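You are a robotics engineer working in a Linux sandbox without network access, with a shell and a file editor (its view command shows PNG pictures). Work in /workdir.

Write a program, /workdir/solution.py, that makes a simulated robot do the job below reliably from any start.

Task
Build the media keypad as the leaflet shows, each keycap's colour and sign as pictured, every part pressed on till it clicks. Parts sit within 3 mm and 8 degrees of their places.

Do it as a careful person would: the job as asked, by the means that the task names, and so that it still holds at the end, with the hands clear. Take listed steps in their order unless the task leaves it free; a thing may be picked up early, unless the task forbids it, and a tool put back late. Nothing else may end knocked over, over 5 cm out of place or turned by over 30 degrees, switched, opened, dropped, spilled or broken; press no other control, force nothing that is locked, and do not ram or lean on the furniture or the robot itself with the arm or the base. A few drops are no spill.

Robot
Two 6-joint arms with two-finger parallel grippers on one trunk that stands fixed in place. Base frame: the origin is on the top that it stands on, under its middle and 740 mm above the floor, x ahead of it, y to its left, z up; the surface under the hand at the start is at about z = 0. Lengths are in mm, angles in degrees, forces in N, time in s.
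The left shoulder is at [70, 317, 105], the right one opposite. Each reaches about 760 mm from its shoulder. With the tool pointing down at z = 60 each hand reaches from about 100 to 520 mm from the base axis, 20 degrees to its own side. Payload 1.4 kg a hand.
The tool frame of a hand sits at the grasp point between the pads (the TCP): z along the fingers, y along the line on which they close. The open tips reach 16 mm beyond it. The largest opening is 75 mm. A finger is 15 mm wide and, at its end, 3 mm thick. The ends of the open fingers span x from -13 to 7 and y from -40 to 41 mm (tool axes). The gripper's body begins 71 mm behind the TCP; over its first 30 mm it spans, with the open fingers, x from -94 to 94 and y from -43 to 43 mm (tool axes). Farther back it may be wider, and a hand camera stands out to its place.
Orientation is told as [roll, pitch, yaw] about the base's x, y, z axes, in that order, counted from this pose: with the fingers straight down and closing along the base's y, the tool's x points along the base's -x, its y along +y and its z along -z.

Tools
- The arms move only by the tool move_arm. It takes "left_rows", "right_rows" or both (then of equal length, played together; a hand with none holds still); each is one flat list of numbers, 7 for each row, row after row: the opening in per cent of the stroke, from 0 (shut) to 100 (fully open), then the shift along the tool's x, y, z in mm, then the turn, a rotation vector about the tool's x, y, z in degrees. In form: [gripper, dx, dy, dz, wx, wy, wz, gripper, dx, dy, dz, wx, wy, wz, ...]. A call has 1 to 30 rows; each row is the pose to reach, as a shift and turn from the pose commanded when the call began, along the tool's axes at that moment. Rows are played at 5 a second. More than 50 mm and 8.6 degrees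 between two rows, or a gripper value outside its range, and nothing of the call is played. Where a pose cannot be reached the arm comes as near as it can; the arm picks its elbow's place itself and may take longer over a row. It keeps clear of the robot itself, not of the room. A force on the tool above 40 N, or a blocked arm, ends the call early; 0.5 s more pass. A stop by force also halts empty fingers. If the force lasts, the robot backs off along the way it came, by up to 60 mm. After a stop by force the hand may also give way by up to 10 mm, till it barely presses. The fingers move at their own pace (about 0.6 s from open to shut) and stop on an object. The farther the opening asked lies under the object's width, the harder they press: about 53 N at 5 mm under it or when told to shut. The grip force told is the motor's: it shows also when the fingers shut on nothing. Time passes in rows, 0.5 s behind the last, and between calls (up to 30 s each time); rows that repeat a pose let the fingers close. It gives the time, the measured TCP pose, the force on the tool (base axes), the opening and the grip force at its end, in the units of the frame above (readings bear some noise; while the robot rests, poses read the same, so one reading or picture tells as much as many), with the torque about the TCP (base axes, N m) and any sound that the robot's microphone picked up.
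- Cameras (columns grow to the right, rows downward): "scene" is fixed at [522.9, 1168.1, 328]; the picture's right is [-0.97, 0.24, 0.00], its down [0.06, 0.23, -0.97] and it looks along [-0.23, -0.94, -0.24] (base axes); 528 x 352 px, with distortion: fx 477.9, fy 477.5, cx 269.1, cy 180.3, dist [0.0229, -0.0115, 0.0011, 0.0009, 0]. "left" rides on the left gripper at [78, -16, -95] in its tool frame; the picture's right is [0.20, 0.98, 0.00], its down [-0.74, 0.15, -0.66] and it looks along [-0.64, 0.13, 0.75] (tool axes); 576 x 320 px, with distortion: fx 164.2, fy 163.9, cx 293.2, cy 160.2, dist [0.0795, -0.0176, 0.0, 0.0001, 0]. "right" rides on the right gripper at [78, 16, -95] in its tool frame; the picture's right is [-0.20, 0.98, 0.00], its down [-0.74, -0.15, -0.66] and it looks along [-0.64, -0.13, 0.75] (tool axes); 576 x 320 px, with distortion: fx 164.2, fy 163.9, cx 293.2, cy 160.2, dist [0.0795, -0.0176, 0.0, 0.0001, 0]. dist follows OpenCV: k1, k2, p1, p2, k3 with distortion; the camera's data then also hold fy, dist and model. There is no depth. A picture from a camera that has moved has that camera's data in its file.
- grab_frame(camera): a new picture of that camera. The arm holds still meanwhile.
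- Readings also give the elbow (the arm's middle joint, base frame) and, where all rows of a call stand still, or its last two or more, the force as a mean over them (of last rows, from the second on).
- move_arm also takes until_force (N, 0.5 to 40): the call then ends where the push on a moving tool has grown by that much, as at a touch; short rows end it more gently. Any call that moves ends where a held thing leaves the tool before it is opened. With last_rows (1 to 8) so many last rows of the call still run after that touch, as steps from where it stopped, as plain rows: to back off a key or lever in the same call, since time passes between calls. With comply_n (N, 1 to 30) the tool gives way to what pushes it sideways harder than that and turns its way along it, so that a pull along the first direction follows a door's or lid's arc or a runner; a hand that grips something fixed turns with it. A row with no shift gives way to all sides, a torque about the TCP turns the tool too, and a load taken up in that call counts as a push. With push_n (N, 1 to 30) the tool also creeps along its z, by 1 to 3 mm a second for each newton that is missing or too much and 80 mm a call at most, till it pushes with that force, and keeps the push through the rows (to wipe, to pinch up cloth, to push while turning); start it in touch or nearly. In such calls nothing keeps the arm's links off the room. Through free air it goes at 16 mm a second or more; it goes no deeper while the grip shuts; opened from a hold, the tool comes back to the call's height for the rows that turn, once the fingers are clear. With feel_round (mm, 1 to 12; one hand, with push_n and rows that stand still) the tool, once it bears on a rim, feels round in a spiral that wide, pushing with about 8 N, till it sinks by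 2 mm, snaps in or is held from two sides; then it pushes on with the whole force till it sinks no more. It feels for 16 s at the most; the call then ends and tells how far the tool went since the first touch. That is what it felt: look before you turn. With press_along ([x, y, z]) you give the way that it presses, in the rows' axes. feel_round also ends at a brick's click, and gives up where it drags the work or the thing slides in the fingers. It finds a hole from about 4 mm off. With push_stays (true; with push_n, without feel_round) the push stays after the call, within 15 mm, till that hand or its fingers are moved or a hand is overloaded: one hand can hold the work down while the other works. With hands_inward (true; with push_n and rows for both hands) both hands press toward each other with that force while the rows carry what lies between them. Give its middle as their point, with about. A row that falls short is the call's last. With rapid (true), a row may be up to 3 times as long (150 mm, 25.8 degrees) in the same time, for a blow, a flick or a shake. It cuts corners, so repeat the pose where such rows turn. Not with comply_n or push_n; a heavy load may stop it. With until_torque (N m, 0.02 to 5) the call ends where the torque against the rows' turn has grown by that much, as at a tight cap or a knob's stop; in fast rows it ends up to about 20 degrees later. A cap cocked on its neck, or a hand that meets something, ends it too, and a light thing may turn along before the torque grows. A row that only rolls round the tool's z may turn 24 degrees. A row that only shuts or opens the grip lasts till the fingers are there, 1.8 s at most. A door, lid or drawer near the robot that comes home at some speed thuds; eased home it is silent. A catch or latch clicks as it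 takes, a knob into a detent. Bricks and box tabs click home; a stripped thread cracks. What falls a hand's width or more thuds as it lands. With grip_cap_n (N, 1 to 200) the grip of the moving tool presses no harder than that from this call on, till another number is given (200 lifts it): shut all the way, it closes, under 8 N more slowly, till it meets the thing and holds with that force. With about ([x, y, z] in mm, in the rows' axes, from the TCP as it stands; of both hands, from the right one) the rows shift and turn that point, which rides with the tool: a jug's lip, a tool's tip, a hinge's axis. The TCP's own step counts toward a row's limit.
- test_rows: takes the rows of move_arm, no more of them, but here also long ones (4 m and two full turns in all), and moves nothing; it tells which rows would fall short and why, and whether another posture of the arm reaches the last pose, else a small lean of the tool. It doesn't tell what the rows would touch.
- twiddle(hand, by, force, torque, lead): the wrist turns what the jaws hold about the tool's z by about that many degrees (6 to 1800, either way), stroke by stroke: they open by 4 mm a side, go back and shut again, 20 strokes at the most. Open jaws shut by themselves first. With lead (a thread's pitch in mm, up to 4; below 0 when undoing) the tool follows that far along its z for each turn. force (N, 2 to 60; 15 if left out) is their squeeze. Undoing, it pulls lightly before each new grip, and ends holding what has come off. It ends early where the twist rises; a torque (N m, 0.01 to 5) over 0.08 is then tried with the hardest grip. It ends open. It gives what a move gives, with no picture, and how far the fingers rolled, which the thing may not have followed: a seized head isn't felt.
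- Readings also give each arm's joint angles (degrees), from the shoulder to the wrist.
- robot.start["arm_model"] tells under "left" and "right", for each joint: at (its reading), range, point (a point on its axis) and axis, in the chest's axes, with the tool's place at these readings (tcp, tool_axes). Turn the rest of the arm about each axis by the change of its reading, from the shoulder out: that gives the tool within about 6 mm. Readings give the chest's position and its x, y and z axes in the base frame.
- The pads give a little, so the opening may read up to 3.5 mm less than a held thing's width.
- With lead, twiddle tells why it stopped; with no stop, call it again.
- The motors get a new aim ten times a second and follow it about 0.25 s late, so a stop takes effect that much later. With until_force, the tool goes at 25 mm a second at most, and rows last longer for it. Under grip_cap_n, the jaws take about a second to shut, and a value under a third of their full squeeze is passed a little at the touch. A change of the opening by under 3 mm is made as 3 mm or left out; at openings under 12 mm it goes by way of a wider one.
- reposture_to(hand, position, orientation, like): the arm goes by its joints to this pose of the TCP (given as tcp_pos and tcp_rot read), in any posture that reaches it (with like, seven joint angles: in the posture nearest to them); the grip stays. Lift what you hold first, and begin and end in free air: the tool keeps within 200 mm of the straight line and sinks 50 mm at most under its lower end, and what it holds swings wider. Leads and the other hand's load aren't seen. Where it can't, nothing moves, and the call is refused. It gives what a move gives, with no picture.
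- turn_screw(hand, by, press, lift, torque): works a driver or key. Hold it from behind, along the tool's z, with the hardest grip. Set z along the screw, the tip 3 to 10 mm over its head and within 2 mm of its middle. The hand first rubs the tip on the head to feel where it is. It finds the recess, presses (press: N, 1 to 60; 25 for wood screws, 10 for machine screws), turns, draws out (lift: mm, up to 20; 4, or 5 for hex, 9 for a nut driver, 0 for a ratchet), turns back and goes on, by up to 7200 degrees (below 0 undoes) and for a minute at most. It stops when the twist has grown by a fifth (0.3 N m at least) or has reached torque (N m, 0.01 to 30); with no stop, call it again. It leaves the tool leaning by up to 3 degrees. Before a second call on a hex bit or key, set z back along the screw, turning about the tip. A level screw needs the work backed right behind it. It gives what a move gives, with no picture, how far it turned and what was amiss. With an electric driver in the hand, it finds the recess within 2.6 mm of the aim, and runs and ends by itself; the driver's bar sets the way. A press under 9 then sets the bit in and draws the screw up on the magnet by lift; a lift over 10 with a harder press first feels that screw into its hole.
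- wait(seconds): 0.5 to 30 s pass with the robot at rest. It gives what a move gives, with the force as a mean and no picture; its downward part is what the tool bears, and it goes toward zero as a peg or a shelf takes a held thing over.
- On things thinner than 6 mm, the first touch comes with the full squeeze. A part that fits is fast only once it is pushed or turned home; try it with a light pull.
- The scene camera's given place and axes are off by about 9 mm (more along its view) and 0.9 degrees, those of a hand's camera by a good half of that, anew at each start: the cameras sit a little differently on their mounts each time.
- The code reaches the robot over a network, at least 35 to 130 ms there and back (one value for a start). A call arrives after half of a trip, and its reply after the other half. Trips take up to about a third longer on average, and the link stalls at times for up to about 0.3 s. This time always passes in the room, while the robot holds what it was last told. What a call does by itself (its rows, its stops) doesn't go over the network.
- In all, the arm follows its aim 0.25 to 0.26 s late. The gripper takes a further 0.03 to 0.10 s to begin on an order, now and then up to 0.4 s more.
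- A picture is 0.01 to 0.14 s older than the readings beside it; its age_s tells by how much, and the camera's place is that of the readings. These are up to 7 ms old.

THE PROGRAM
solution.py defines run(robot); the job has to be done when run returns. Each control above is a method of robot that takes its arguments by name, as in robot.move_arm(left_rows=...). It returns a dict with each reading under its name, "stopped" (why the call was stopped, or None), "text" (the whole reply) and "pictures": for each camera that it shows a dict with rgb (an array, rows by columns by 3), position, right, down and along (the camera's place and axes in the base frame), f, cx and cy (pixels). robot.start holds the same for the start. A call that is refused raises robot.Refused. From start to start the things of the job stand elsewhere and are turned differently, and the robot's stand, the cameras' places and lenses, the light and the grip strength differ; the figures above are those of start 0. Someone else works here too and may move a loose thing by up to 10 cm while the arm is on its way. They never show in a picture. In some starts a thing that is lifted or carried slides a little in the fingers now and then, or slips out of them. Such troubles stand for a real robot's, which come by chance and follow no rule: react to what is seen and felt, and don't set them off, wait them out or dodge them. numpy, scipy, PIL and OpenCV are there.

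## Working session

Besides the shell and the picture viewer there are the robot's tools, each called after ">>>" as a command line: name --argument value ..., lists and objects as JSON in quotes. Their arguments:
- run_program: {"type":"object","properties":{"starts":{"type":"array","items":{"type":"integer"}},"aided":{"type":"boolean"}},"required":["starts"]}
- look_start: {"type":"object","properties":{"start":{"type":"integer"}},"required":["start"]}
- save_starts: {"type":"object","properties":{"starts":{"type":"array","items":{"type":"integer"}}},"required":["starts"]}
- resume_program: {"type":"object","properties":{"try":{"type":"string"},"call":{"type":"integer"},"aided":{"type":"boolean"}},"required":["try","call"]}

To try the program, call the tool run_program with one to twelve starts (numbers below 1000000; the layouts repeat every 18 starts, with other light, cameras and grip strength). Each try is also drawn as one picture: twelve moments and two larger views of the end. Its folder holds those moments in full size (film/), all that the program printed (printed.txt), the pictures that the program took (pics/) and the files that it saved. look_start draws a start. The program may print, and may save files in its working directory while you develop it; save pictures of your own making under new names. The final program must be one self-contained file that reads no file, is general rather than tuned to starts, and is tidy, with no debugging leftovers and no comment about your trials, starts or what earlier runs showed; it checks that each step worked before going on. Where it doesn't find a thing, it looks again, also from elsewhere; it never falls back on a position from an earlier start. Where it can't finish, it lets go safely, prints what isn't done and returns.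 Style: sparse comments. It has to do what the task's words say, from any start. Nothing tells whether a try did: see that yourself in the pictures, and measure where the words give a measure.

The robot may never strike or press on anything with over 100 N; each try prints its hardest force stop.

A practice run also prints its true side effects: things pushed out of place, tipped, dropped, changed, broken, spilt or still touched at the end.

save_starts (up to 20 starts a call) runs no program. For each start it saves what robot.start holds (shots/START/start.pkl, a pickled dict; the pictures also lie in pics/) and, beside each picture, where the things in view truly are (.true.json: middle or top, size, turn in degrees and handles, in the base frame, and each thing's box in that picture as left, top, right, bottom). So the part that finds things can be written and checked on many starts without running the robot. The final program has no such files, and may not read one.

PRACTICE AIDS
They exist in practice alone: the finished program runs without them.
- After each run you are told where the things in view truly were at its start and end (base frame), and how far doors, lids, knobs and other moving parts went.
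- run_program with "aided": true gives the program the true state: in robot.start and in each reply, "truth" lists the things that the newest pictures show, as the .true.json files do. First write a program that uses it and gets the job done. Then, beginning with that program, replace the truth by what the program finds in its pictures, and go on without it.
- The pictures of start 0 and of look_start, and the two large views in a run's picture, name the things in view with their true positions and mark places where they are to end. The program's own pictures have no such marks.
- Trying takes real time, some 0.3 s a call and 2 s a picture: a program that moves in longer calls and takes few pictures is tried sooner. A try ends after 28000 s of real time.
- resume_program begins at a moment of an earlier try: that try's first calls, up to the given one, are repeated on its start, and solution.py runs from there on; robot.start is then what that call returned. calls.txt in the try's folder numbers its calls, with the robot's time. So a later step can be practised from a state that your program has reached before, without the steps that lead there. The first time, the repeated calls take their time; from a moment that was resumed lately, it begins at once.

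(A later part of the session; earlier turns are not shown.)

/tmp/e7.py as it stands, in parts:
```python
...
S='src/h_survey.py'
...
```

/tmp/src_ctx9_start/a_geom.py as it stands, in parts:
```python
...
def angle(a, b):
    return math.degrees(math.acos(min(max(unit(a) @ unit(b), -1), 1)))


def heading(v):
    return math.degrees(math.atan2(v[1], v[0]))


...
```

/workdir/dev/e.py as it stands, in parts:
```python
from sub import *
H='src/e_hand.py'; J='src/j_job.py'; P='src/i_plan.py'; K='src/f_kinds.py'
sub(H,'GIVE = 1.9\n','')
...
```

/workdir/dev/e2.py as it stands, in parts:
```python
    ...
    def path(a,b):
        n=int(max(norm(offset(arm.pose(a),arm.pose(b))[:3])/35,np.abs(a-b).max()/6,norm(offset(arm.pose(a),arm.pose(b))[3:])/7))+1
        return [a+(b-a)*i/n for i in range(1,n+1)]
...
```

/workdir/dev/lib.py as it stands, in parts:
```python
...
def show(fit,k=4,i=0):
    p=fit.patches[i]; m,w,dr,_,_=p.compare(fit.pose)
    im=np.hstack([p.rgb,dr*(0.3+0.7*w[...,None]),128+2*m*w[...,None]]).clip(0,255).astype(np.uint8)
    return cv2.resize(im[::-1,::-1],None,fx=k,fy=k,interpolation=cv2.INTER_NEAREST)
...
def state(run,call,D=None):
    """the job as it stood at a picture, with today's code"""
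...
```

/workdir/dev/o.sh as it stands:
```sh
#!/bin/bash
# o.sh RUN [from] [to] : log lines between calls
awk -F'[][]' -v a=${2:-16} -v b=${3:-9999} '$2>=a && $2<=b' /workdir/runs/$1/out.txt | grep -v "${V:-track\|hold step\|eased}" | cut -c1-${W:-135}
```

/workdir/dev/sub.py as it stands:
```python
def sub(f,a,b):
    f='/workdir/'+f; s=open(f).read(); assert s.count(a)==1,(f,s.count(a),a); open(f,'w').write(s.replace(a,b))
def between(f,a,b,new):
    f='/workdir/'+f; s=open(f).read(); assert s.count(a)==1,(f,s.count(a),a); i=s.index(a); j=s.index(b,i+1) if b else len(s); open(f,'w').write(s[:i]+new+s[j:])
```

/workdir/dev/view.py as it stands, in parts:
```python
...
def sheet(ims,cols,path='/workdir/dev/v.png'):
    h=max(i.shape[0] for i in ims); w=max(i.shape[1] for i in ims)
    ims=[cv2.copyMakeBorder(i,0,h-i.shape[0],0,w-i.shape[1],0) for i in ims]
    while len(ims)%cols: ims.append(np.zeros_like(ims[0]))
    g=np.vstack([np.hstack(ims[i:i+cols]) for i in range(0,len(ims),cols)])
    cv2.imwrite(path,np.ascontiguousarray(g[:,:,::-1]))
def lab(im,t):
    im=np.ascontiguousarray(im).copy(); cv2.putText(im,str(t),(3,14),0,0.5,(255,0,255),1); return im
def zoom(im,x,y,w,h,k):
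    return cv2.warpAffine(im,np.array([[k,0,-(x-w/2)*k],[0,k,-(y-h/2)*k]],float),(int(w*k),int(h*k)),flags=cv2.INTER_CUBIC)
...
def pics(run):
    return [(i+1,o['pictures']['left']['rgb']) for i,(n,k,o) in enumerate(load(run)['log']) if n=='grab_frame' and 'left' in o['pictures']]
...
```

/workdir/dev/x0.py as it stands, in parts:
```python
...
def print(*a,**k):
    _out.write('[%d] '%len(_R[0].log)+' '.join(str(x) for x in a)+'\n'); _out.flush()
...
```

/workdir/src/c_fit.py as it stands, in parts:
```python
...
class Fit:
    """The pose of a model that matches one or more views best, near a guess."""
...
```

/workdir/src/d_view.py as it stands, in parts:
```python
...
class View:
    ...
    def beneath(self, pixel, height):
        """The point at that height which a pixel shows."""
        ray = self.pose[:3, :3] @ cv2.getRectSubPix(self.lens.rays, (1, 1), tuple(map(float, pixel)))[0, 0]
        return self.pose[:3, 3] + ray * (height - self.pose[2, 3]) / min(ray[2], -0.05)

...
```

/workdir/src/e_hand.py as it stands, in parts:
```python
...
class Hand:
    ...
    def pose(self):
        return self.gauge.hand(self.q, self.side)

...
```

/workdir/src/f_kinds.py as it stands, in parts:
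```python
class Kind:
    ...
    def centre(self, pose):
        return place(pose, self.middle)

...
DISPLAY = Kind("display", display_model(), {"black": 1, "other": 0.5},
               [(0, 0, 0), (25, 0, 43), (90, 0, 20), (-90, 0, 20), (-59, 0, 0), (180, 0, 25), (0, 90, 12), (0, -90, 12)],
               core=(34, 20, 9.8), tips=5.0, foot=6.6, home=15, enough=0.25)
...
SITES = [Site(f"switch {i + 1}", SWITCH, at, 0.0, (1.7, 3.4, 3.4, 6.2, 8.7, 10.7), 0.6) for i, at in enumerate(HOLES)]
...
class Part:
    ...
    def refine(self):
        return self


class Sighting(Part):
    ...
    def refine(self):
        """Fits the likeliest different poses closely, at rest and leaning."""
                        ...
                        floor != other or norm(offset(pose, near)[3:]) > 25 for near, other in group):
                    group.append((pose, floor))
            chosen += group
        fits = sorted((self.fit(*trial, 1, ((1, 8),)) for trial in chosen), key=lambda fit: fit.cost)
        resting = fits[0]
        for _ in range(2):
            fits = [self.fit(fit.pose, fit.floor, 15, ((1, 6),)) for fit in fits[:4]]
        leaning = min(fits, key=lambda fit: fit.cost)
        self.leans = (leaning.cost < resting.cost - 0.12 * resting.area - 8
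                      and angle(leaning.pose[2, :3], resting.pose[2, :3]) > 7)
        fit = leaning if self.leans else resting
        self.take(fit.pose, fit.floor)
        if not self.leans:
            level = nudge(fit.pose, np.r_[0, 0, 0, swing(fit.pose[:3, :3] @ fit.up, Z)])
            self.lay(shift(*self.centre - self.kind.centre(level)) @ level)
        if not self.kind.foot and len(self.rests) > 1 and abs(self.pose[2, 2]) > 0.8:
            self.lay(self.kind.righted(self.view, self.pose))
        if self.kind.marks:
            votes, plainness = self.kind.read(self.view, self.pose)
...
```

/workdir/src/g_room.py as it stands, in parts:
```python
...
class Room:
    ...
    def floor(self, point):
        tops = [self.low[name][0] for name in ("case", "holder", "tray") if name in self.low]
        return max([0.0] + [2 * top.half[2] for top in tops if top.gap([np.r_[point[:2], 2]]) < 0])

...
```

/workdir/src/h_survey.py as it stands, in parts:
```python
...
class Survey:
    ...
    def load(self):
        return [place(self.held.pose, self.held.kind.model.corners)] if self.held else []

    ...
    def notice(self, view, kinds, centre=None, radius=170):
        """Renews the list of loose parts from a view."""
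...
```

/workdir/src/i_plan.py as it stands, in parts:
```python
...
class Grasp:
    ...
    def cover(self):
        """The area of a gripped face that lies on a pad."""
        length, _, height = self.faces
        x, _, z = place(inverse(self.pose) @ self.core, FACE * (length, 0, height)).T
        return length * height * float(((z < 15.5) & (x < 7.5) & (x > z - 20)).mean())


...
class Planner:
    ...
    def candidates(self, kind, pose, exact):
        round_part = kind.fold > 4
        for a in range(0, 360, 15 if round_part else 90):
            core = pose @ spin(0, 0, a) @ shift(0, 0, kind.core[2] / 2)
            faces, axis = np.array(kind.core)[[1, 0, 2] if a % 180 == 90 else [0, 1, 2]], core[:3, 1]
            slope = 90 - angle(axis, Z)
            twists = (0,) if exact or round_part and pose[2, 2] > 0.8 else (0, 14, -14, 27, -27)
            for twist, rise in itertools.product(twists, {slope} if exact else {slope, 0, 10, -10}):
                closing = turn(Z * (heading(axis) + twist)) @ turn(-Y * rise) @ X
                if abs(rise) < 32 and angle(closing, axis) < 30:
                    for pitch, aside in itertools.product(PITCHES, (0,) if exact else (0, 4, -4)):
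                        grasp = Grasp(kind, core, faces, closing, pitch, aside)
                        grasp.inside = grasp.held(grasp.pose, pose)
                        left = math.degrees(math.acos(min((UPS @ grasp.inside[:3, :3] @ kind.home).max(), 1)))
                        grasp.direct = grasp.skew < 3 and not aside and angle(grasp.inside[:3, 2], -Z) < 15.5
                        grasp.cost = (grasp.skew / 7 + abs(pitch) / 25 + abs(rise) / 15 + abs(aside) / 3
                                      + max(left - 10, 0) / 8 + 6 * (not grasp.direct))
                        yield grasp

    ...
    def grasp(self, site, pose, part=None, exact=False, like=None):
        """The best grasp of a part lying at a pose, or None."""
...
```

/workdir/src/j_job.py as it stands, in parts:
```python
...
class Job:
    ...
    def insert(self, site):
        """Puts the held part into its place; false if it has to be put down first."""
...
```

```bash
cd /workdir && cat dev/t76.py; cat src/c_fit.py src/d_view.py src/f_things.py; cd dev; python - <<'E'
import view as V, numpy as np
P=dict(V.pics('037_start233')); Q=dict(V.pics('036_start197'))
z=lambda im,c: V.lab(V.zoom(np.ascontiguousarray(im[::-1,::-1]),283,200,170,130,3),c)
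V.sheet([z(P[c],c) for c in (687,691,701)]+[z(Q[c],c) for c in (600,604,616)],3)
E
```

```text
from lib import *
ims=[]
def dbg(run,calls,kind):
    D=V.load(run)
    for c in calls:
        J,v=state(run,c,D); S=J.survey; S.dropped=True; S.seated=SITES[:[s.kind for s in SITES].index(kind)]
        t=[t for t in v.truth if kind.name in t['name']]
        near=v.beneath(v.lens.centre-(0,40),9)
        ps=[p for p in S.notice(v,[kind],near,110) if p.kind is kind]
        print(c,[(x['centre'],x['tilt']) for x in t],[(p.centre.round(),round(p.merit,2),round(angle(p.pose[:3,2],Z)),p.floor) for p in ps])
        for p in ps[:1]:
            p.refine(); print('    ->',p.centre.round(),round(p.merit,2),round(angle(p.pose[:3,2],Z)),p.floor,p.leans)
            ims.append(V.lab(show(Fit(kind.model,[p.view],p.pose,(.01,.01),((1,1),),around=p.around,ground=p.ground),2),c))
if __name__=='__main__':
    dbg('034_start187',[180,182,194,227],CAPS[0]); dbg('034_start185',[438,442,460,547,638],KNOB); dbg('033_start183',[301,304,306],CAPS[1])
    V.sheet(ims,3)
def blur(image, sigma):
    return cv2.GaussianBlur(image, (0, 0), sigma, borderType=cv2.BORDER_REPLICATE)


def ramp(value, low, high):
    return np.clip((value - low) / (high - low), 0, 1)


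def local_colour(rgb, weight, sigma):
    """The colours of the weighted pixels, spread smoothly over the whole patch."""
    both = np.dstack([rgb * weight[..., None], weight])
    h, w = weight.shape
    wide = blur(cv2.resize(both, (w // 3 + 1, h // 3 + 1), interpolation=cv2.INTER_AREA), sigma)
    mix = blur(both, sigma) + 0.02 * cv2.resize(wide, (w, h)) + 1e-4 * both.mean((0, 1))
    return mix[..., :3] / (mix[..., 3:] + 1e-12)


class Lens:
    def __init__(self, picture):
        self.f, self.centre = picture["f"], np.array([picture["cx"], picture["cy"]])
        self.focal = np.array([picture["f"], picture.get("fy", picture["f"])])
        self.dist = np.asarray(picture.get("dist", np.zeros(5)), float)
        self.shape = picture["rgb"].shape[:2]
        pixels = np.dstack(np.meshgrid(np.arange(self.shape[1]), np.arange(self.shape[0])))
        goal = (pixels - self.centre) / self.focal
        xy = goal.copy()
        for _ in range(25):
            xy += goal - self.distort(xy)
        self.rays = np.dstack([xy, np.ones(self.shape)]).astype(np.float32)
        self.reach = 1.1 * float(np.linalg.norm(xy, axis=2).max())

    def distort(self, xy):
        k1, k2, p1, p2, k3 = self.dist
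        x, y = xy[..., 0], xy[..., 1]
        r = x * x + y * y
        gain = 1 + r * (k1 + r * (k2 + r * k3))
        return np.stack([x * gain + 2 * p1 * x * y + p2 * (r + 2 * x * x),
                         y * gain + 2 * p2 * x * y + p1 * (r + 2 * y * y)], -1)

    def project(self, points):
        xy = points[..., :2] / np.maximum(points[..., 2:], 1.0)
        beyond = np.maximum(np.linalg.norm(xy, axis=-1, keepdims=True) / self.reach, 1)
        return self.distort(xy / beyond) * beyond * self.focal + self.centre


class Patch:
    """The part of a picture in which a model is compared with what is seen."""

    def __init__(self, view, model, around, scale, ground):
        self.view, self.model, self.scale = view, model, scale
        uv, margin = view.pixels(around), 5 + 4 * scale
        size = np.array(view.lens.shape[::-1])
        self.origin = np.clip(np.floor(uv.min(0)) - margin, 0, size - 8 * scale).astype(int)
        end = np.clip(np.ceil(uv.max(0)) + margin, self.origin + 8 * scale, size).astype(int)
        self.size = (end - self.origin) // scale
        self.rgb, self.rays = self.cut(view.rgb), self.cut(view.lens.rays)
        self.valid = self.cut(view.valid) > 0.99
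        self.bare, self.suited = np.minimum(sum(self.cut(view.looks[look]) for look in ground), 1), {}
        self.ground = self.valid & (self.bare > 0.8)
        if self.ground.mean() < 0.15:
            self.ground = self.valid
        self.sigma = math.hypot(PSF / scale, 0.5) if scale > 1 else PSF
        if scale > 1:
            self.rgb = blur(self.rgb, 0.5)

    def cut(self, image):
        (x, y), (w, h), k = self.origin, self.size, self.scale
        part = np.ascontiguousarray(image[y:y + h * k, x:x + w * k], np.float32)
        return cv2.resize(part, (int(w), int(h)), interpolation=cv2.INTER_AREA) if k > 1 else part

    def draw(self, pose):
        """Each region's share of each pixel, and the inverse depth."""
        model, lens = self.model, self.view.lens
        T = inverse(self.view.pose) @ pose
        eye = inverse(T)[:3, 3]
        clear = np.ones(self.size[::-1], np.float32)
        depth = np.zeros_like(clear)
        shares = {}
        for piece in sorted(model.pieces, key=lambda p: p.distance(eye)):
            gaps = piece.normals @ eye - piece.levels
            front = np.flatnonzero(gaps > 0.05)
            points = place(T, piece.points)
            uv = (lens.project(points) - self.origin + 0.5) / self.scale - 0.5
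            x0, y0 = np.maximum(np.floor(uv.min(0)).astype(int) - 2, 0)
            x1, y1 = np.minimum(np.ceil(uv.max(0)).astype(int) + 3, self.size)
            if x1 <= x0 or y1 <= y0 or not len(front) or points[:, 2].max() < 5:
                continue
            box = np.s_[y0:y1, x0:x1]
            rays = self.rays[box].reshape(-1, 3).T
            edges = np.flatnonzero(gaps[piece.owner] > 0.05)
            planes = cross(points[piece.edges[edges, 1]], points[piece.edges[edges, 0]])
            planes *= lens.f / self.scale / (np.linalg.norm(planes[:, :2], axis=1, keepdims=True) + 1e-9)
            outside = np.clip(0.5 - planes.astype(np.float32) @ rays, 0, 1)
            cover = np.maximum(1 - (piece.owner[edges] == front[:, None]).astype(np.float32) @ outside, 0)
            total = cover.sum(0)
            cover *= clear[box].ravel() / np.maximum(total, 1)
            slopes = (-(piece.normals[front] @ T[:3, :3].T) / gaps[front, None]).astype(np.float32)
            near, far = 1 / np.maximum([points[:, 2].min(), points[:, 2].max()], 20)
            depth[box] += (np.clip(slopes @ rays, far, near) * cover).sum(0).reshape(y1 - y0, -1)
            clear[box] *= 1 - np.minimum(total, 1).reshape(y1 - y0, -1)
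            for face, part in zip(front, cover):
                region = piece.regions[face]
                if region not in shares:
                    shares[region] = np.zeros_like(clear)
                shares[region][box] += part.reshape(y1 - y0, -1)
        return shares, clear, depth

    def compare(self, pose):
        """The misfit of each pixel, its weight, the synthetic picture and the inverse depth."""
        shares, clear, depth = self.draw(pose)
        clear = blur(clear, self.sigma)
        shares = {region: blur(share, self.sigma) for region, share in shares.items()}
        weight = self.valid.astype(np.float32)
        for region in [r for r in shares if r[0] == "mask"]:
            weight *= shares.pop(region) < 0.03
        drawn = clear[..., None] * local_colour(self.rgb, weight * self.ground * (clear > 0.93), 2.0)
        for region in [r for r in shares if r[1] is None]:
            share = shares.pop(region)
            drawn += share[..., None] * local_colour(self.rgb, weight * (share > 0.9), 1.5)
        strain, self.colours = 0.0, {}
        inside = (clear < 0.99) & (weight > 0)
        if shares and inside.any():
            names = list(shares)
            stack = np.stack([shares[name] for name in names], -1)
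            colours, strain = paint(names, stack[inside], (self.rgb - drawn)[inside], self.view.light, self.scale)
            drawn += stack @ colours
            self.colours = dict(zip(names, colours))
        self.inside, self.strain = inside, strain
        return self.rgb - drawn, weight, drawn, blur(depth, 1.5) / (blur(1 - clear, 1.3) + 1e-6), clear

    def suits(self, name):
        """For each pixel: 1 where it has a material's colour, less where another, -1 where it is ground."""
        if name not in self.suited:
            colour = np.array(PAINT[name], np.float32)
            shade = np.clip(self.rgb @ colour / (colour @ colour), 0.45, 1.5)[..., None]
            apart = np.linalg.norm(self.rgb - shade * colour, axis=2) / (np.linalg.norm(self.rgb, axis=2) + 50)
            alike = ramp(-apart, -0.3, -0.1)
            doubtful = alike * {"stripe": 1, "white": 0.7}.get(name, 0)
            self.suited[name] = ((1 - self.bare) * (1.1 * alike - 0.1) + self.bare * (doubtful - 1)) * self.valid
        return self.suited[name]

    def slide(self, pose, reach):
        """The best match of the model's colours within some pixels, and the shift that gives it."""
        shares = {}
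        for (name, _), share in self.draw(pose)[0].items():
            shares[name] = shares.get(name, 0) + share
        scores = np.zeros((2 * reach + 1,) * 2)
        for name, share in shares.items():
            x, y, w, h = cv2.boundingRect(np.uint8(share > 0.01))
            if w:
                suits = cv2.copyMakeBorder(self.suits(name), *[reach] * 4, cv2.BORDER_CONSTANT)
                scores += cv2.matchTemplate(suits[y:y + h + 2 * reach, x:x + w + 2 * reach], share[y:y + h, x:x + w], cv2.TM_CCORR)
        return scores.max(), (np.array(np.unravel_index(scores.argmax(), scores.shape)[::-1]) - reach) * self.scale

    def merit(self, pose):
        """How well the model's colours suit, less what stands out around it."""
        covered = 1 - self.draw(pose)[1]
        rim = (blur(covered, 3.0) > 0.03) & (blur(covered, 1.0) < 0.03) & self.valid
        return self.slide(pose, 0)[0] / ((covered * (0.3 + 0.7 * self.valid)).sum() + 5) - (1 - self.bare)[rim].sum() / (rim.sum() + 1)

    def equations(self, pose, soft):
        misfit, weight, drawn, depth, clear = self.compare(pose)
        error = (misfit ** 2).sum(2) / soft ** 2
        self.cost = float((weight * np.log1p(np.minimum(error, 8))).sum() + self.strain / soft ** 2)
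        self.area = float(self.inside.sum())
        self.misfit = math.sqrt(float(np.minimum(error, 8)[self.inside].sum()) / max(self.area, 1)) * soft
        gu, gv = (cv2.Sobel(drawn, cv2.CV_32F, a, 1 - a, ksize=1, scale=0.5) for a in (1, 0))
        use = (clear < 0.98) & (weight > 0) & ((gu ** 2 + gv ** 2).sum(2) > 4)
        rays, near = self.rays[use], np.clip(depth[use], 1e-3, 0.05)[:, None]
        R, p = self.view.pose[:3, :3], self.view.pose[:3, 3]
        arm = (rays / near) @ R.T + p - pose[:3, 3]
        rates = []
        for axis in (0, 1):
            pull = (R[:, axis] - rays[:, axis:axis + 1] * R[:, 2]) * near * self.view.lens.f / self.scale
            rates.append(np.hstack([pull, np.radians(cross(arm, pull))]))
        J = -(gu[use][..., None] * rates[0][:, None] + gv[use][..., None] * rates[1][:, None])
        w = (1 / (1 + error[use]) / NOISE ** 2)[:, None, None]
        J, weighted = J.reshape(-1, 6), (J * w).reshape(-1, 6)
        return weighted.T @ J, weighted.T @ misfit[use].ravel()


def paint(regions, shares, seen, light, scale):
    """Face colours that explain the pixels best while staying near their materials' colours."""
    n = len(regions)
    base = np.array([PAINT[name] for name, _ in regions], float) * light
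    same = np.array([[a[0] == b[0] for b in regions] for a in regions], float)
    shade = np.einsum("ia,jb->iajb", base, base) * (0.35 ** 2 * same + 0.25 ** 2 * np.eye(n))[:, None, :, None]
    tint = 0.1 * np.linalg.norm(base, axis=1) / 2 + 6
    spread = shade.reshape(3 * n, 3 * n) + np.kron(np.outer(tint, tint) * (same + 0.3 * np.eye(n)), np.eye(3))
    stiffness = np.linalg.inv(spread) * (2 * NOISE / scale) ** 2
    gram = (shares.T @ shares).astype(float)
    change = np.linalg.solve(np.kron(gram, np.eye(3)) + stiffness, (shares.T @ seen - gram @ base).ravel())
    return (base + change.reshape(n, 3)).astype(np.float32), float(change @ stiffness @ change)


class Fit:
    """The pose of a model that matches one or more views best, near a guess."""

    def __init__(self, model, views, guess, slack, plan=((2, 4), (1, 8)), prior=None, around=None, ground=()):
        self.pose = guess
        prior = guess if prior is None else prior
        slack = np.repeat(slack, 3) if len(slack) == 2 else np.asarray(slack)
        stiffness = np.diag(1.0 / slack ** 2) if slack.ndim == 1 else slack
        for scale, rounds in plan:
            points = place(self.pose, model.corners) if around is None else around
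            patches = [Patch(view, model, points, scale, ground) for view in views]
            for left in range(rounds, -1, -1):
                parts = [patch.equations(self.pose, 50 if scale > 1 else 30) for patch in patches]
                self.information = sum(part[0] for part in parts)
                pull = sum(part[1] for part in parts) + stiffness @ offset(prior, self.pose)
                step = np.linalg.solve(self.information + stiffness + 0.03 * np.eye(6), pull)
                if not left or max(norm(step[:3]), norm(step[3:]) * model.radius / 57) < 0.03 * scale ** 2:
                    break
                self.pose = nudge(self.pose, step * min(1.3, 4 * scale / norm(step[:3]), 12 / norm(step[3:])))
        self.patches = patches
        self.cost = sum(patch.cost for patch in patches)
        self.area = sum(patch.area for patch in patches)
        self.misfit = max(patch.misfit for patch in patches)


TABLE = np.array([130, 152, 114], np.float32)


def tones(rgb):
    r, g, b = np.moveaxis(rgb, -1, 0) + 6
    return (r - g) / (r + g), (g - b) / (g + b), (r + g + b) / 3


class View:
    """A picture with its colours balanced on the table's green, and what each pixel looks like."""

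    def __init__(self, picture, lens=None, balance=None):
        self.lens, self.light = lens or Lens(picture), 1.0
        self.pose = frame(squared(np.c_[picture["right"], picture["down"], picture["along"]]), picture["position"])
        self.rgb = picture["rgb"].astype(np.float32)
        soft = blur(self.rgb, 1.0)
        r, g, b = soft.transpose(2, 0, 1)
        green = (g > r * 0.99) & (g > b * 1.12) & (g < r * 1.5) & (g > 45)
        if balance is None:
            balance = TABLE / np.median(soft[green], 0) if green.any() else np.ones(3, np.float32)
        elif green.mean() > 0.12:
            balance = 0.8 * balance + 0.2 * TABLE / np.median(soft[green], 0)
        self.balance = balance
        self.rgb *= balance
        # In glaring light, orange loses the red that the camera cannot record.
        burnt = ramp(picture["rgb"][..., 0] / 255, 0.94, 0.99) * ramp(-abs(tones(self.rgb)[1] - 0.36), -0.14, -0.09)
        self.rgb[..., 0] += burnt * np.maximum(1.8 * self.rgb[..., 1] - self.rgb[..., 0], 0)
        self.valid = np.ones(self.lens.shape, np.float32)
        warm, yellowish, bright = tones(blur(self.rgb, 0.6))
        table = ramp(-warm, 0.005, 0.045) * ramp(yellowish, 0.03, 0.08) * ramp(warm, -0.17, -0.12)
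        orange = ramp(warm, 0.18, 0.26) * ramp(yellowish, 0.1, 0.2)
        grey = ramp(-abs(warm - 0.02), -0.1, -0.06) * ramp(-abs(yellowish - 0.06), -0.14, -0.08) * (1 - table)
        high = cv2.morphologyEx(bright, cv2.MORPH_CLOSE, np.ones((25, 25), np.uint8))
        usual = cv2.medianBlur(np.clip(bright, 0, 255).astype(np.uint8), 61)
        white = grey * ramp(bright / usual, 1.1, 1.3)
        self.looks = {"table": table * ramp(bright, 30, 45), "orange": orange * ramp(bright, 30, 45), "white": white,
                      "grey": grey * ramp(bright, 55, 85), "tray": (grey - white) * ramp(bright, 40, 60),
                      "paper": grey * ramp(bright, 130, 230), "dark": ramp(1 - bright / high, 0.15, 0.55),
                      "black": ramp(-bright, -110, -80) * (1 - orange) * (1 - table)}
        for name in ("blue", "green", "purple", "yellow", "red"):
            own = tones(np.array(PAINT[name], np.float32))
            self.looks[name] = ramp(-np.hypot(warm - own[0], yellowish - own[1]), -0.26, -0.14) * ramp(bright, 30, 45)
        self.looks["copper"] = ramp(warm, 0.1, 0.15) * ramp(yellowish, 0.18, 0.26)
        self.looks["other"] = np.maximum(1 - table - orange, 0)

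    def pixels(self, points):
        return self.lens.project(place(inverse(self.pose), points))

    def beneath(self, pixel, height):
        """The point at that height which a pixel shows."""
        ray = self.pose[:3, :3] @ cv2.getRectSubPix(self.lens.rays, (1, 1), tuple(map(float, pixel)))[0, 0]
        return self.pose[:3, 3] + ray * (height - self.pose[2, 3]) / min(ray[2], -0.05)

    def shows(self, points):
        """The share of the points that are in the picture and not behind the fingers."""
        return float(self.sample(self.valid, np.array(points)[None]).mean())

    def sample(self, image, points):
        """The image's values at a grid of points; zero outside the picture."""
        uv = self.pixels(points).astype(np.float32)
        return cv2.remap(image, uv[..., 0], uv[..., 1], cv2.INTER_LINEAR)

    def outline(self, pieces, pose):
        """Marks the pixels that the pieces cover."""
        mask = np.zeros(self.lens.shape, np.uint8)
        for piece in pieces:
            a, b = piece.points[piece.edges.T]
            uv = self.pixels(place(pose, np.vstack([a, (a + b) / 2])))
            cv2.fillConvexPoly(mask, cv2.convexHull(np.clip(uv * 16, -3e4, 3e4).astype(np.int32)), 1, shift=4)
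        return mask

    def hide(self, pieces, pose, margin=0):
        self.valid = self.valid * (1 - cv2.dilate(self.outline(pieces, pose), np.ones((2 * margin + 1,) * 2, np.uint8)))

    def discount(self, area, holes):
        """Takes what has the usual hue of a metal area, and the dark of its holes, for bare ground."""
        warm, yellowish, bright = tones(blur(self.rgb, 0.6))
        metal = area * self.valid * self.looks["grey"] > 0.8
        if metal.sum() > 200:
            apart = np.hypot(warm - np.median(warm[metal]), yellowish - np.median(yellowish[metal]))
            bare = np.maximum(area * ramp(-apart, -0.04, -0.02) * ramp(bright, 45, 65),
                              holes * ramp(-bright, -110, -80) * ramp(-warm, -0.1, -0.04))
            self.looks = dict(self.looks, tray=np.where(area, bare, self.looks["tray"]),
                              **{look: self.looks[look] * (1 - bare) for look in ("other", "grey", "black")})


def border(z, w, d, count=6):
    corners = np.array(oblong(z, w, d))
    return np.vstack([np.linspace(a, b, count, endpoint=False) for a, b in zip(corners, np.roll(corners, 1, 0))])


def search(views, probes, centre, radius, cell, yaws):
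    """The places on the table where probes (look, weight, points) fit the views, best first, with scores up to 1."""
    pad = int(max(np.linalg.norm(np.array(points)[:, :2], axis=1).max() for _, _, points in probes) / cell) + 2
    half = int(radius / cell)
    steps = np.arange(-half - pad, half + pad + 1) * cell
    x, y = np.meshgrid(centre[0] + steps, centre[1] + steps, indexing="ij")
    maps, seen, taps = {}, {}, []
    for look, weight, points in probes:
        for point in points:
            z = round(point[2])
            if (look, z) not in maps:
                grid = np.dstack([x, y, np.full_like(x, z)])
                if z not in seen:
                    seen[z] = sum(v.sample(v.valid, grid) for v in views)
                total = sum(v.sample((2 * v.looks[look] - 1) * v.valid, grid) for v in views)
                maps[look, z] = blur(total / np.maximum(seen[z], 1), 0.5), np.minimum(seen[z], 1)
            taps.append((*maps[look, z], weight / len(points), point))
    size, spots = 2 * half + 1, np.array([tap[3] for tap in taps])
    scores, whole = np.zeros((len(yaws), size, size), np.float32), sum(abs(weight) for _, weight, _ in probes)
    for score, yaw in zip(scores, yaws):
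        shown = np.zeros_like(score)
        for (image, mask, weight, _), (i, j, _) in zip(taps, np.round(place(spin(0, 0, yaw), spots) / cell).astype(int) + pad):
            score += weight * image[i:i + size, j:j + size]
            shown += abs(weight) * mask[i:i + size, j:j + size]
        score /= 0.25 * whole + 0.75 * np.maximum(shown, 0.3 * whole)
    near = int(14 / cell)
    while True:
        k, i, j = np.unravel_index(scores.argmax(), scores.shape)
        yield float(scores[k, i, j]), shift(x[i + pad, 0], y[0, j + pad], 0) @ spin(0, 0, yaws[k])
        scores[:, max(i - near, 0):i + near + 1, max(j - near, 0):j + near + 1] = -1
def at_height(z, places):
    return [(x, y, z) for x, y in places]


def case_probes(filled=0):
    holes = at_height(CASE_HEIGHT, HOLES[filled:] + [SLOT])
    plain = at_height(CASE_HEIGHT, [(x, y) for x in (14, 54) for y in (-20, 0, 20)] + [(x, 0) for x, _ in HOLES[:3]])
    return [("grey", 1, border(CASE_HEIGHT, 118, 78)), ("grey", -0.5, border(CASE_HEIGHT, 140, 100)),
            ("table", 0.5, border(0, 146, 106)), ("grey", 0.5, plain), ("dark", -0.5, plain),
            ("dark", len(holes) / 7, holes)]


def holder_probes():
    return [("orange", 1, border(12, 192, 88, 8)), ("orange", -1, border(12, 218, 114, 8))]


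def tray_probes():
    return [("grey", 1, border(6, 214, 114, 8)), ("table", 1, border(4, 244, 144, 8)),
            ("paper", -0.5, border(6, 150, 90, 4))]


def leaflet_face():
    """The printed face's frame in the leaflet's own: x along its foot, y up its slope."""
    return shift(0, -96, 0) @ spin(63, 0, 0)


def leaflet_probes():
    def face(xs, ys):
        return place(leaflet_face(), [(x, y, 0) for x in xs for y in ys])

    foot, low, high = np.linspace(-200, 200, 11), (6, 22, 42, 68), (100, 160, 220, 280)
    return [("table", -1, face(foot, [7])), ("table", 1, [(x, -105, 0) for x in foot]),
            ("table", -1, face((-203, 203), low)), ("table", 1, face((-217, 217), low)),
            ("paper", 0.7, face((-203, 203), high)), ("paper", -0.7, face((-218, 218), high))]
```

View /workdir/dev/v.png

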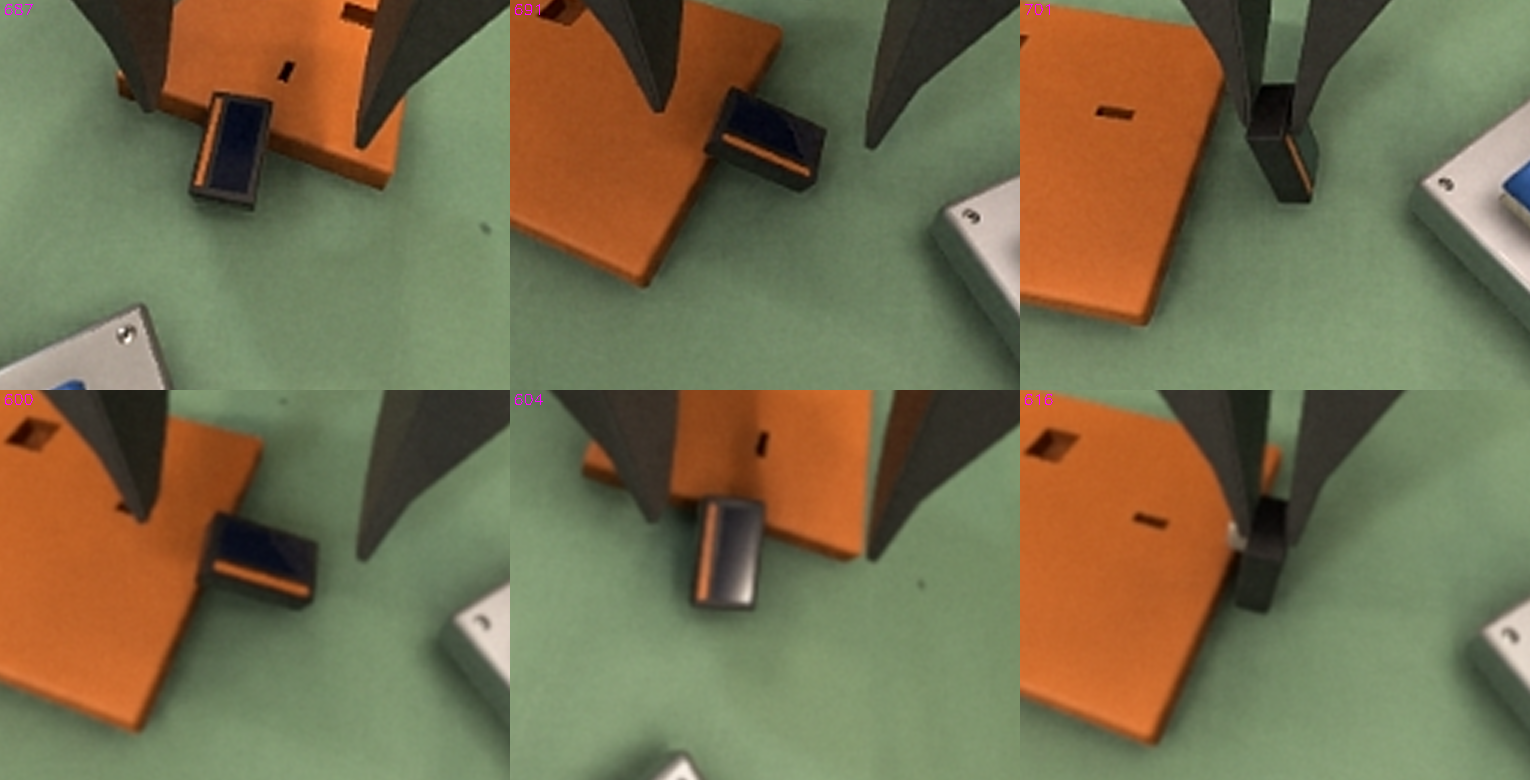

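```bash
cd /workdir && cat > /tmp/p.py <<'E'
import sys; sys.path.insert(0,'/workdir/dev')
from sub import *
sub('src/f_kinds.py','''        self.leans = (leaning.cost < resting.cost - 0.12 * resting.area - 8
                      and angle(leaning.pose[2, :3], resting.pose[2, :3]) > 7)
''','''        poised = self.kind is DISPLAY and resting.up[2] > 0.999 and not resting.floor[1]
        self.leans = poised or (leaning.cost < resting.cost - 0.12 * resting.area - 8
                                and angle(leaning.pose[2, :3], resting.pose[2, :3]) > 7)
''')
E
python /tmp/p.py; cd dev; cat > t82.py <<'E'
from lib import *
ims=[]
def dbg(run,calls,kind=DISPLAY):
    D=V.load(run)
    for c in calls:
        J,v=state(run,c,D); S=J.survey
        near=v.beneath(v.lens.centre-(0,40),9)
        ps=[p for p in S.notice(v,[kind],near,110) if p.kind is kind]
        for p in ps[:1]:
            p.refine(); g=J.planner.grasp(SITES[12],p.pose,p)
            print(run,c,p.centre.round(1),'m%.2f'%p.merit,'up',p.pose[2,:3].round(2),'t%d y%d'%(angle(p.pose[:3,2],Z),heading(p.pose[:3,0])),p.floor,p.leans,g and 'c%.1f p%d sk%d w%d cov%d drop %s'%(g.cost,g.pitch,g.skew,g.width,g.cover(),g.drop))
            ims.append(V.lab(show(Fit(kind.model,[p.view],p.pose,(.01,.01),((1,1),),around=p.around,ground=p.ground),2),c))
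if __name__=='__main__':
    dbg('037_start233',[687,691]); dbg('036_start197',[600,604]); 
    V.sheet(ims,2)
E
python t82.py; grep -h "display module middle" -o /dev/null; python - <<'E'
import pickle
L=pickle.load(open('/workdir/dev/layouts.pkl','rb'))
for k in range(18): print(k,[o for o in L[k] if 'disp' in o[0]],[ (o[1],o[2],o[5]) for o in L[k] if 'key sw' in o[0] and o[5]])
E
```

```text
037_start233 687 [451.1 421.6   8.1] m0.53 up [-0.6   0.22  0.77] t39 y-125 (0, False) True c4.7 p28 sk0 w20 cov74 drop None
037_start233 691 [451.3 419.9   7.9] m0.53 up [-0.39  0.12  0.91] t24 y-123 (0, False) True c1.7 p0 sk0 w34 cov63 drop 0.5
036_start197 600 [452.  418.3   6.3] m0.65 up [-0.    0.42  0.91] t25 y-138 (0, False) False c6.9 p-7 sk0 w20 cov24 drop 0.5
036_start197 604 [450.  420.1  11.1] m0.41 up [-0.37  0.11  0.92] t22 y-122 (0, False) True c1.4 p7 sk0 w20 cov91 drop 9.962971893361157
0 [('display module', 374.0, 455.0, 10.0, 66.0, 90)] []
1 [('display module', 406.0, 448.0, 10.0, 93.0, 90)] []
2 [('display module', 425.0, 495.0, 6.0, 136.0, 25)] [(593.0, 529.0, 17), (466.0, 549.0, 79)]
3 [('display module', 533.0, 529.0, 14.0, 32.0, 0)] []
4 [('display module', 429.0, 501.0, 10.0, -72.0, 24)] []
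5 [('display module', 430.0, 373.0, 6.0, 166.0, 25)] []
6 [('display module', 510.0, 589.0, 10.0, 55.0, 90)] []
7 [('display module', 381.0, 437.0, 10.0, 178.0, 24)] []
8 [('display module', 487.0, 359.0, 6.0, 72.0, 25)] [(549.0, 568.0, 6)]
9 [('display module', 500.0, 497.0, 14.0, -121.0, 0)] [(586.0, 518.0, 79)]
10 [('display module', 579.0, 544.0, 9.0, 72.0, 22)] [(523.0, 409.0, 6)]
11 [('display module', 402.0, 456.0, 6.0, -60.0, 25)] []
12 [('display module', 449.0, 500.0, 11.0, -11.0, 28)] []
13 [('display module', 420.0, 370.0, 6.0, -120.0, 25)] []
14 [('display module', 568.0, 634.0, 6.0, 131.0, 25)] []
15 [('display module', 373.0, 448.0, 6.0, -83.0, 25)] []
16 [('display module', 444.0, 416.0, 14.0, -135.0, 0)] [(389.0, 412.0, 79)]
17 [('display module', 449.0, 421.0, 9.0, -125.0, 23)] [(533.0, 422.0, 11)]
```

View /workdir/dev/v.png

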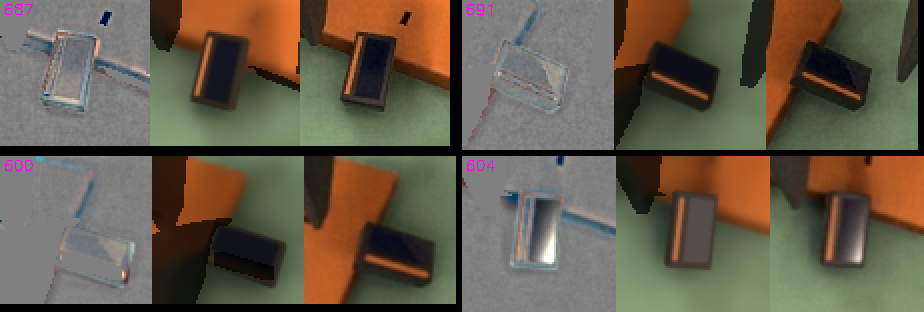

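```bash
cd /workdir && sed -i 's/abs(rise) \/ 15/abs(rise) \/ 8/' src/i_plan.py && cd dev && python - <<'E'
import view as V, numpy as np
D=V.load('037_start234')
for n in D['notes']:
    if n[1]=='state' and n[0] in (496,505,512,518,525): print(n[0],[(k[:3],p[:3,3].round().tolist()) for k,p in n[2]['parts'] if k[:3]=='yel'])
P=dict(V.pics('037_start234'))
V.sheet([V.lab(P[c][::-1,::-1],c) for c in (496,505,512,518)],2)
E
head -8 ../runs/037_start234/out.txt | cut -c1-600
```

```text
496 []
505 [('yel', [775.0, 325.0, 1.0]), ('yel', [846.0, 334.0, -0.0]), ('yel', [784.0, 358.0, 0.0])]
512 [('yel', [765.0, 375.0, 0.0]), ('yel', [846.0, 334.0, -0.0]), ('yel', [784.0, 358.0, 0.0])]
518 [('yel', [846.0, 334.0, -0.0]), ('yel', [784.0, 358.0, 0.0])]
525 []
[2] found case [352 344 -36]
[2] agreed 1 of 1 ['[17 17]']
[4] agreed 2 of 2 ['[11 11]']
[6] agreed 3 of 3 ['[12 12]']
[8] agreed 4 of 4 ['[15 15]']
[11] found holder [502 478 45]
[11] agreed 1 of 1 ['[8 8 5 5]']
[13] agreed 2 of 2 ['[4 4 6 6]']
```

View /workdir/dev/v.png

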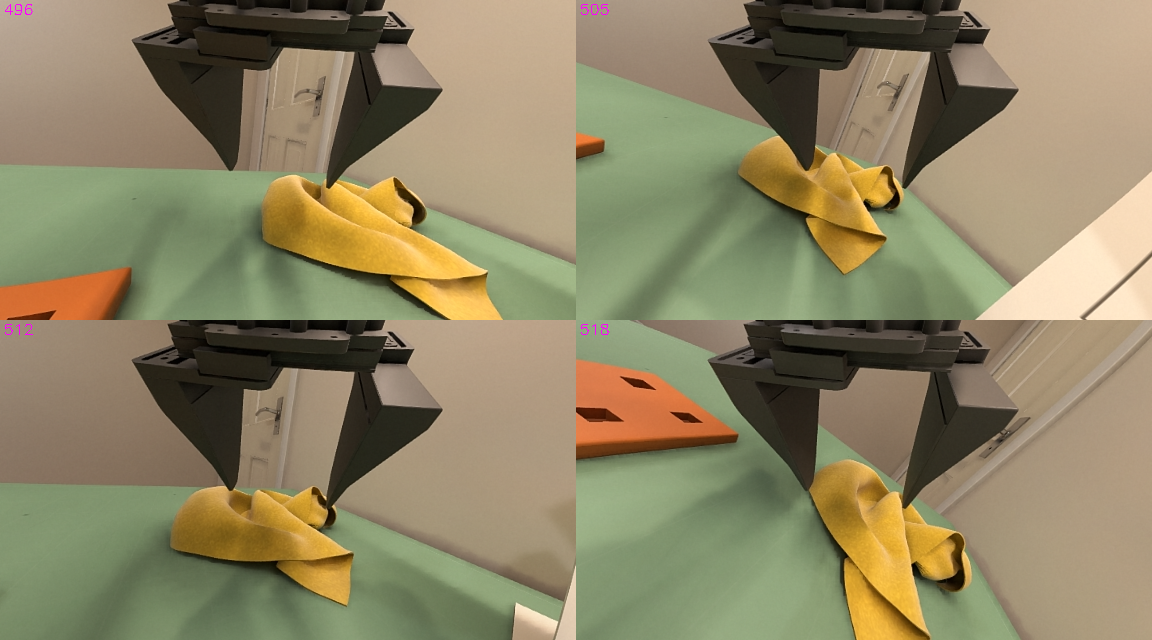

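```bash
cd /workdir/dev && python - <<'E'
import view as V, numpy as np
D=V.load('037_start234'); last=None
for n in D['notes']:
    if n[1]=='state' and n[0]<560:
        y=[p[:3,3].round().tolist() for k,p in n[2]['parts'] if k[:3]=='yel']
        if y!=last: print(n[0],y, [k[:3] for k,p in n[2]['parts'] if 'cap' in k or 'knob' in k])
        last=y
E
V='track|eased|hold step|sink|settled' ./o.sh 037_start234 470 540; grep survey ../runs/037_start234/out.txt
```

```text
2 [] []
21 [[168.0, 103.0, 4.0], [689.0, 458.0, 0.0]] ['pur', 'yel', 'blu', 'red', 'gre', 'whi', 'whi', 'yel']
307 [[689.0, 458.0, 0.0]] ['red', 'gre', 'whi', 'pur', 'blu', 'whi', 'whi', 'yel']
309 [[167.0, 103.0, 4.0], [689.0, 458.0, 0.0]] ['kno', 'yel', 'pur', 'blu', 'gre', 'red', 'whi', 'yel']
452 [[689.0, 458.0, 0.0]] ['whi', 'red', 'whi', 'kno', 'whi', 'yel']
493 [[675.0, 452.0, 14.0]] ['whi', 'red', 'whi', 'kno', 'whi', 'yel']
496 [] ['whi', 'red', 'whi', 'kno', 'whi']
499 [[776.0, 325.0, 0.0], [851.0, 334.0, 0.0], [781.0, 361.0, 0.0]] ['yel', 'yel', 'yel', 'whi', 'red', 'whi', 'kno', 'whi']
505 [[775.0, 325.0, 1.0], [846.0, 334.0, -0.0], [784.0, 358.0, 0.0]] ['yel', 'yel', 'yel', 'whi', 'red', 'whi', 'kno', 'whi']
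512 [[765.0, 375.0, 0.0], [846.0, 334.0, -0.0], [784.0, 358.0, 0.0]] ['yel', 'yel', 'yel', 'whi', 'red', 'whi', 'kno', 'whi']
518 [[846.0, 334.0, -0.0], [784.0, 358.0, 0.0]] ['yel', 'yel', 'whi', 'red', 'whi', 'kno', 'whi']
525 [] ['whi', 'red', 'whi', 'kno', 'whi']
535 [[164.0, 102.0, 4.0]] ['kno', 'yel', 'red', 'whi']
545 [] ['whi', 'whi', 'kno', 'red']
[470]      push 30 part [-1.2 -0.5 -3.2] t1 F25
[473]      eased part [-0.4 -0.3 0.2] t1 F1
[473]   offer 1.1 
[474]   TUG False
[477]    track case [-0.0 -0.0 -0.0 -0.0] mis 21
[477]    hold step [-0.2 -0.1 0.0] [-0.1 0.3 -0.1] at [-2.4 -0.3 16.3] w 17.1 sure True
[481]      settled part [1.9 1.3 12.3] t1 F-0
[482]      sink part [0.7 -0.1 0.9] t2 F2
[483]      sink part [0.8 -0.3 0.6] t2 F6
[484]    !! None snap F [0.6 -0.6 8.2] w 17.1
[484]      wiggled part [-0.0 -0.1 -1.9] t2 F8
[486]      eased part [-0.8 -0.9 -1.0] t3 F0
[486]   offer -1.2 snap
[486]      eased part [-0.8 -0.9 -1.0] t3 F0
[488] == yellow keycap t 834 cpu 179
[493]   examine None 
[496]   examine None 
[499]   examine None 
[502] found holder [498 473 -134]
[502] yellow keycap: it is not where it was; trying again
[505]   examine None 
[508]   examine None 
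[508] yellow keycap: it is not where it was; trying again
[512]   examine None 
[515]   examine None 
[515] yellow keycap: it is not where it was; trying again
[518]   examine None 
[522]   examine None 
[522] yellow keycap: it is not where it was; trying again
[535]   examine [165.7 102.1 8.5] y-125 t0 m0.86 fl(4.0, False) lean0 moved 1.6 
[536]   grasp c0.8 p-7 sk0 o27 cov21 drop 0.5 r225
[540]   feel -1.7 F4
[17] survey {'case': '[357 350 -32]', 'holder': '[499 473 -134]', 'tray': '[162 134 54]', 'leaflet': '[530 69 -132]'} [('pur', '[129 132]', 0.7), ('yel', '[168 103]', 0.7), ('blu', '[158 170]', 0.7), ('red', '[186 209]', 0.6), ('gre', '[225 180]', 0.5), ('whi', '[149 61]', 0.4), ('whi', '[66 89]', 0.3), ('dis', '[377 458]', 0.8), ('swi', '[609 444]', 0.7), ('swi', '[493 568]', 0.6), ('swi', '[526 597]', 0.6), ('yel', '[689 458]', 0.3), ('swi', '[485 357]', 0.7), ('swi', '[579 359]', 0.6), ('swi', '[549 393]', 0.6)] cpu 41
```

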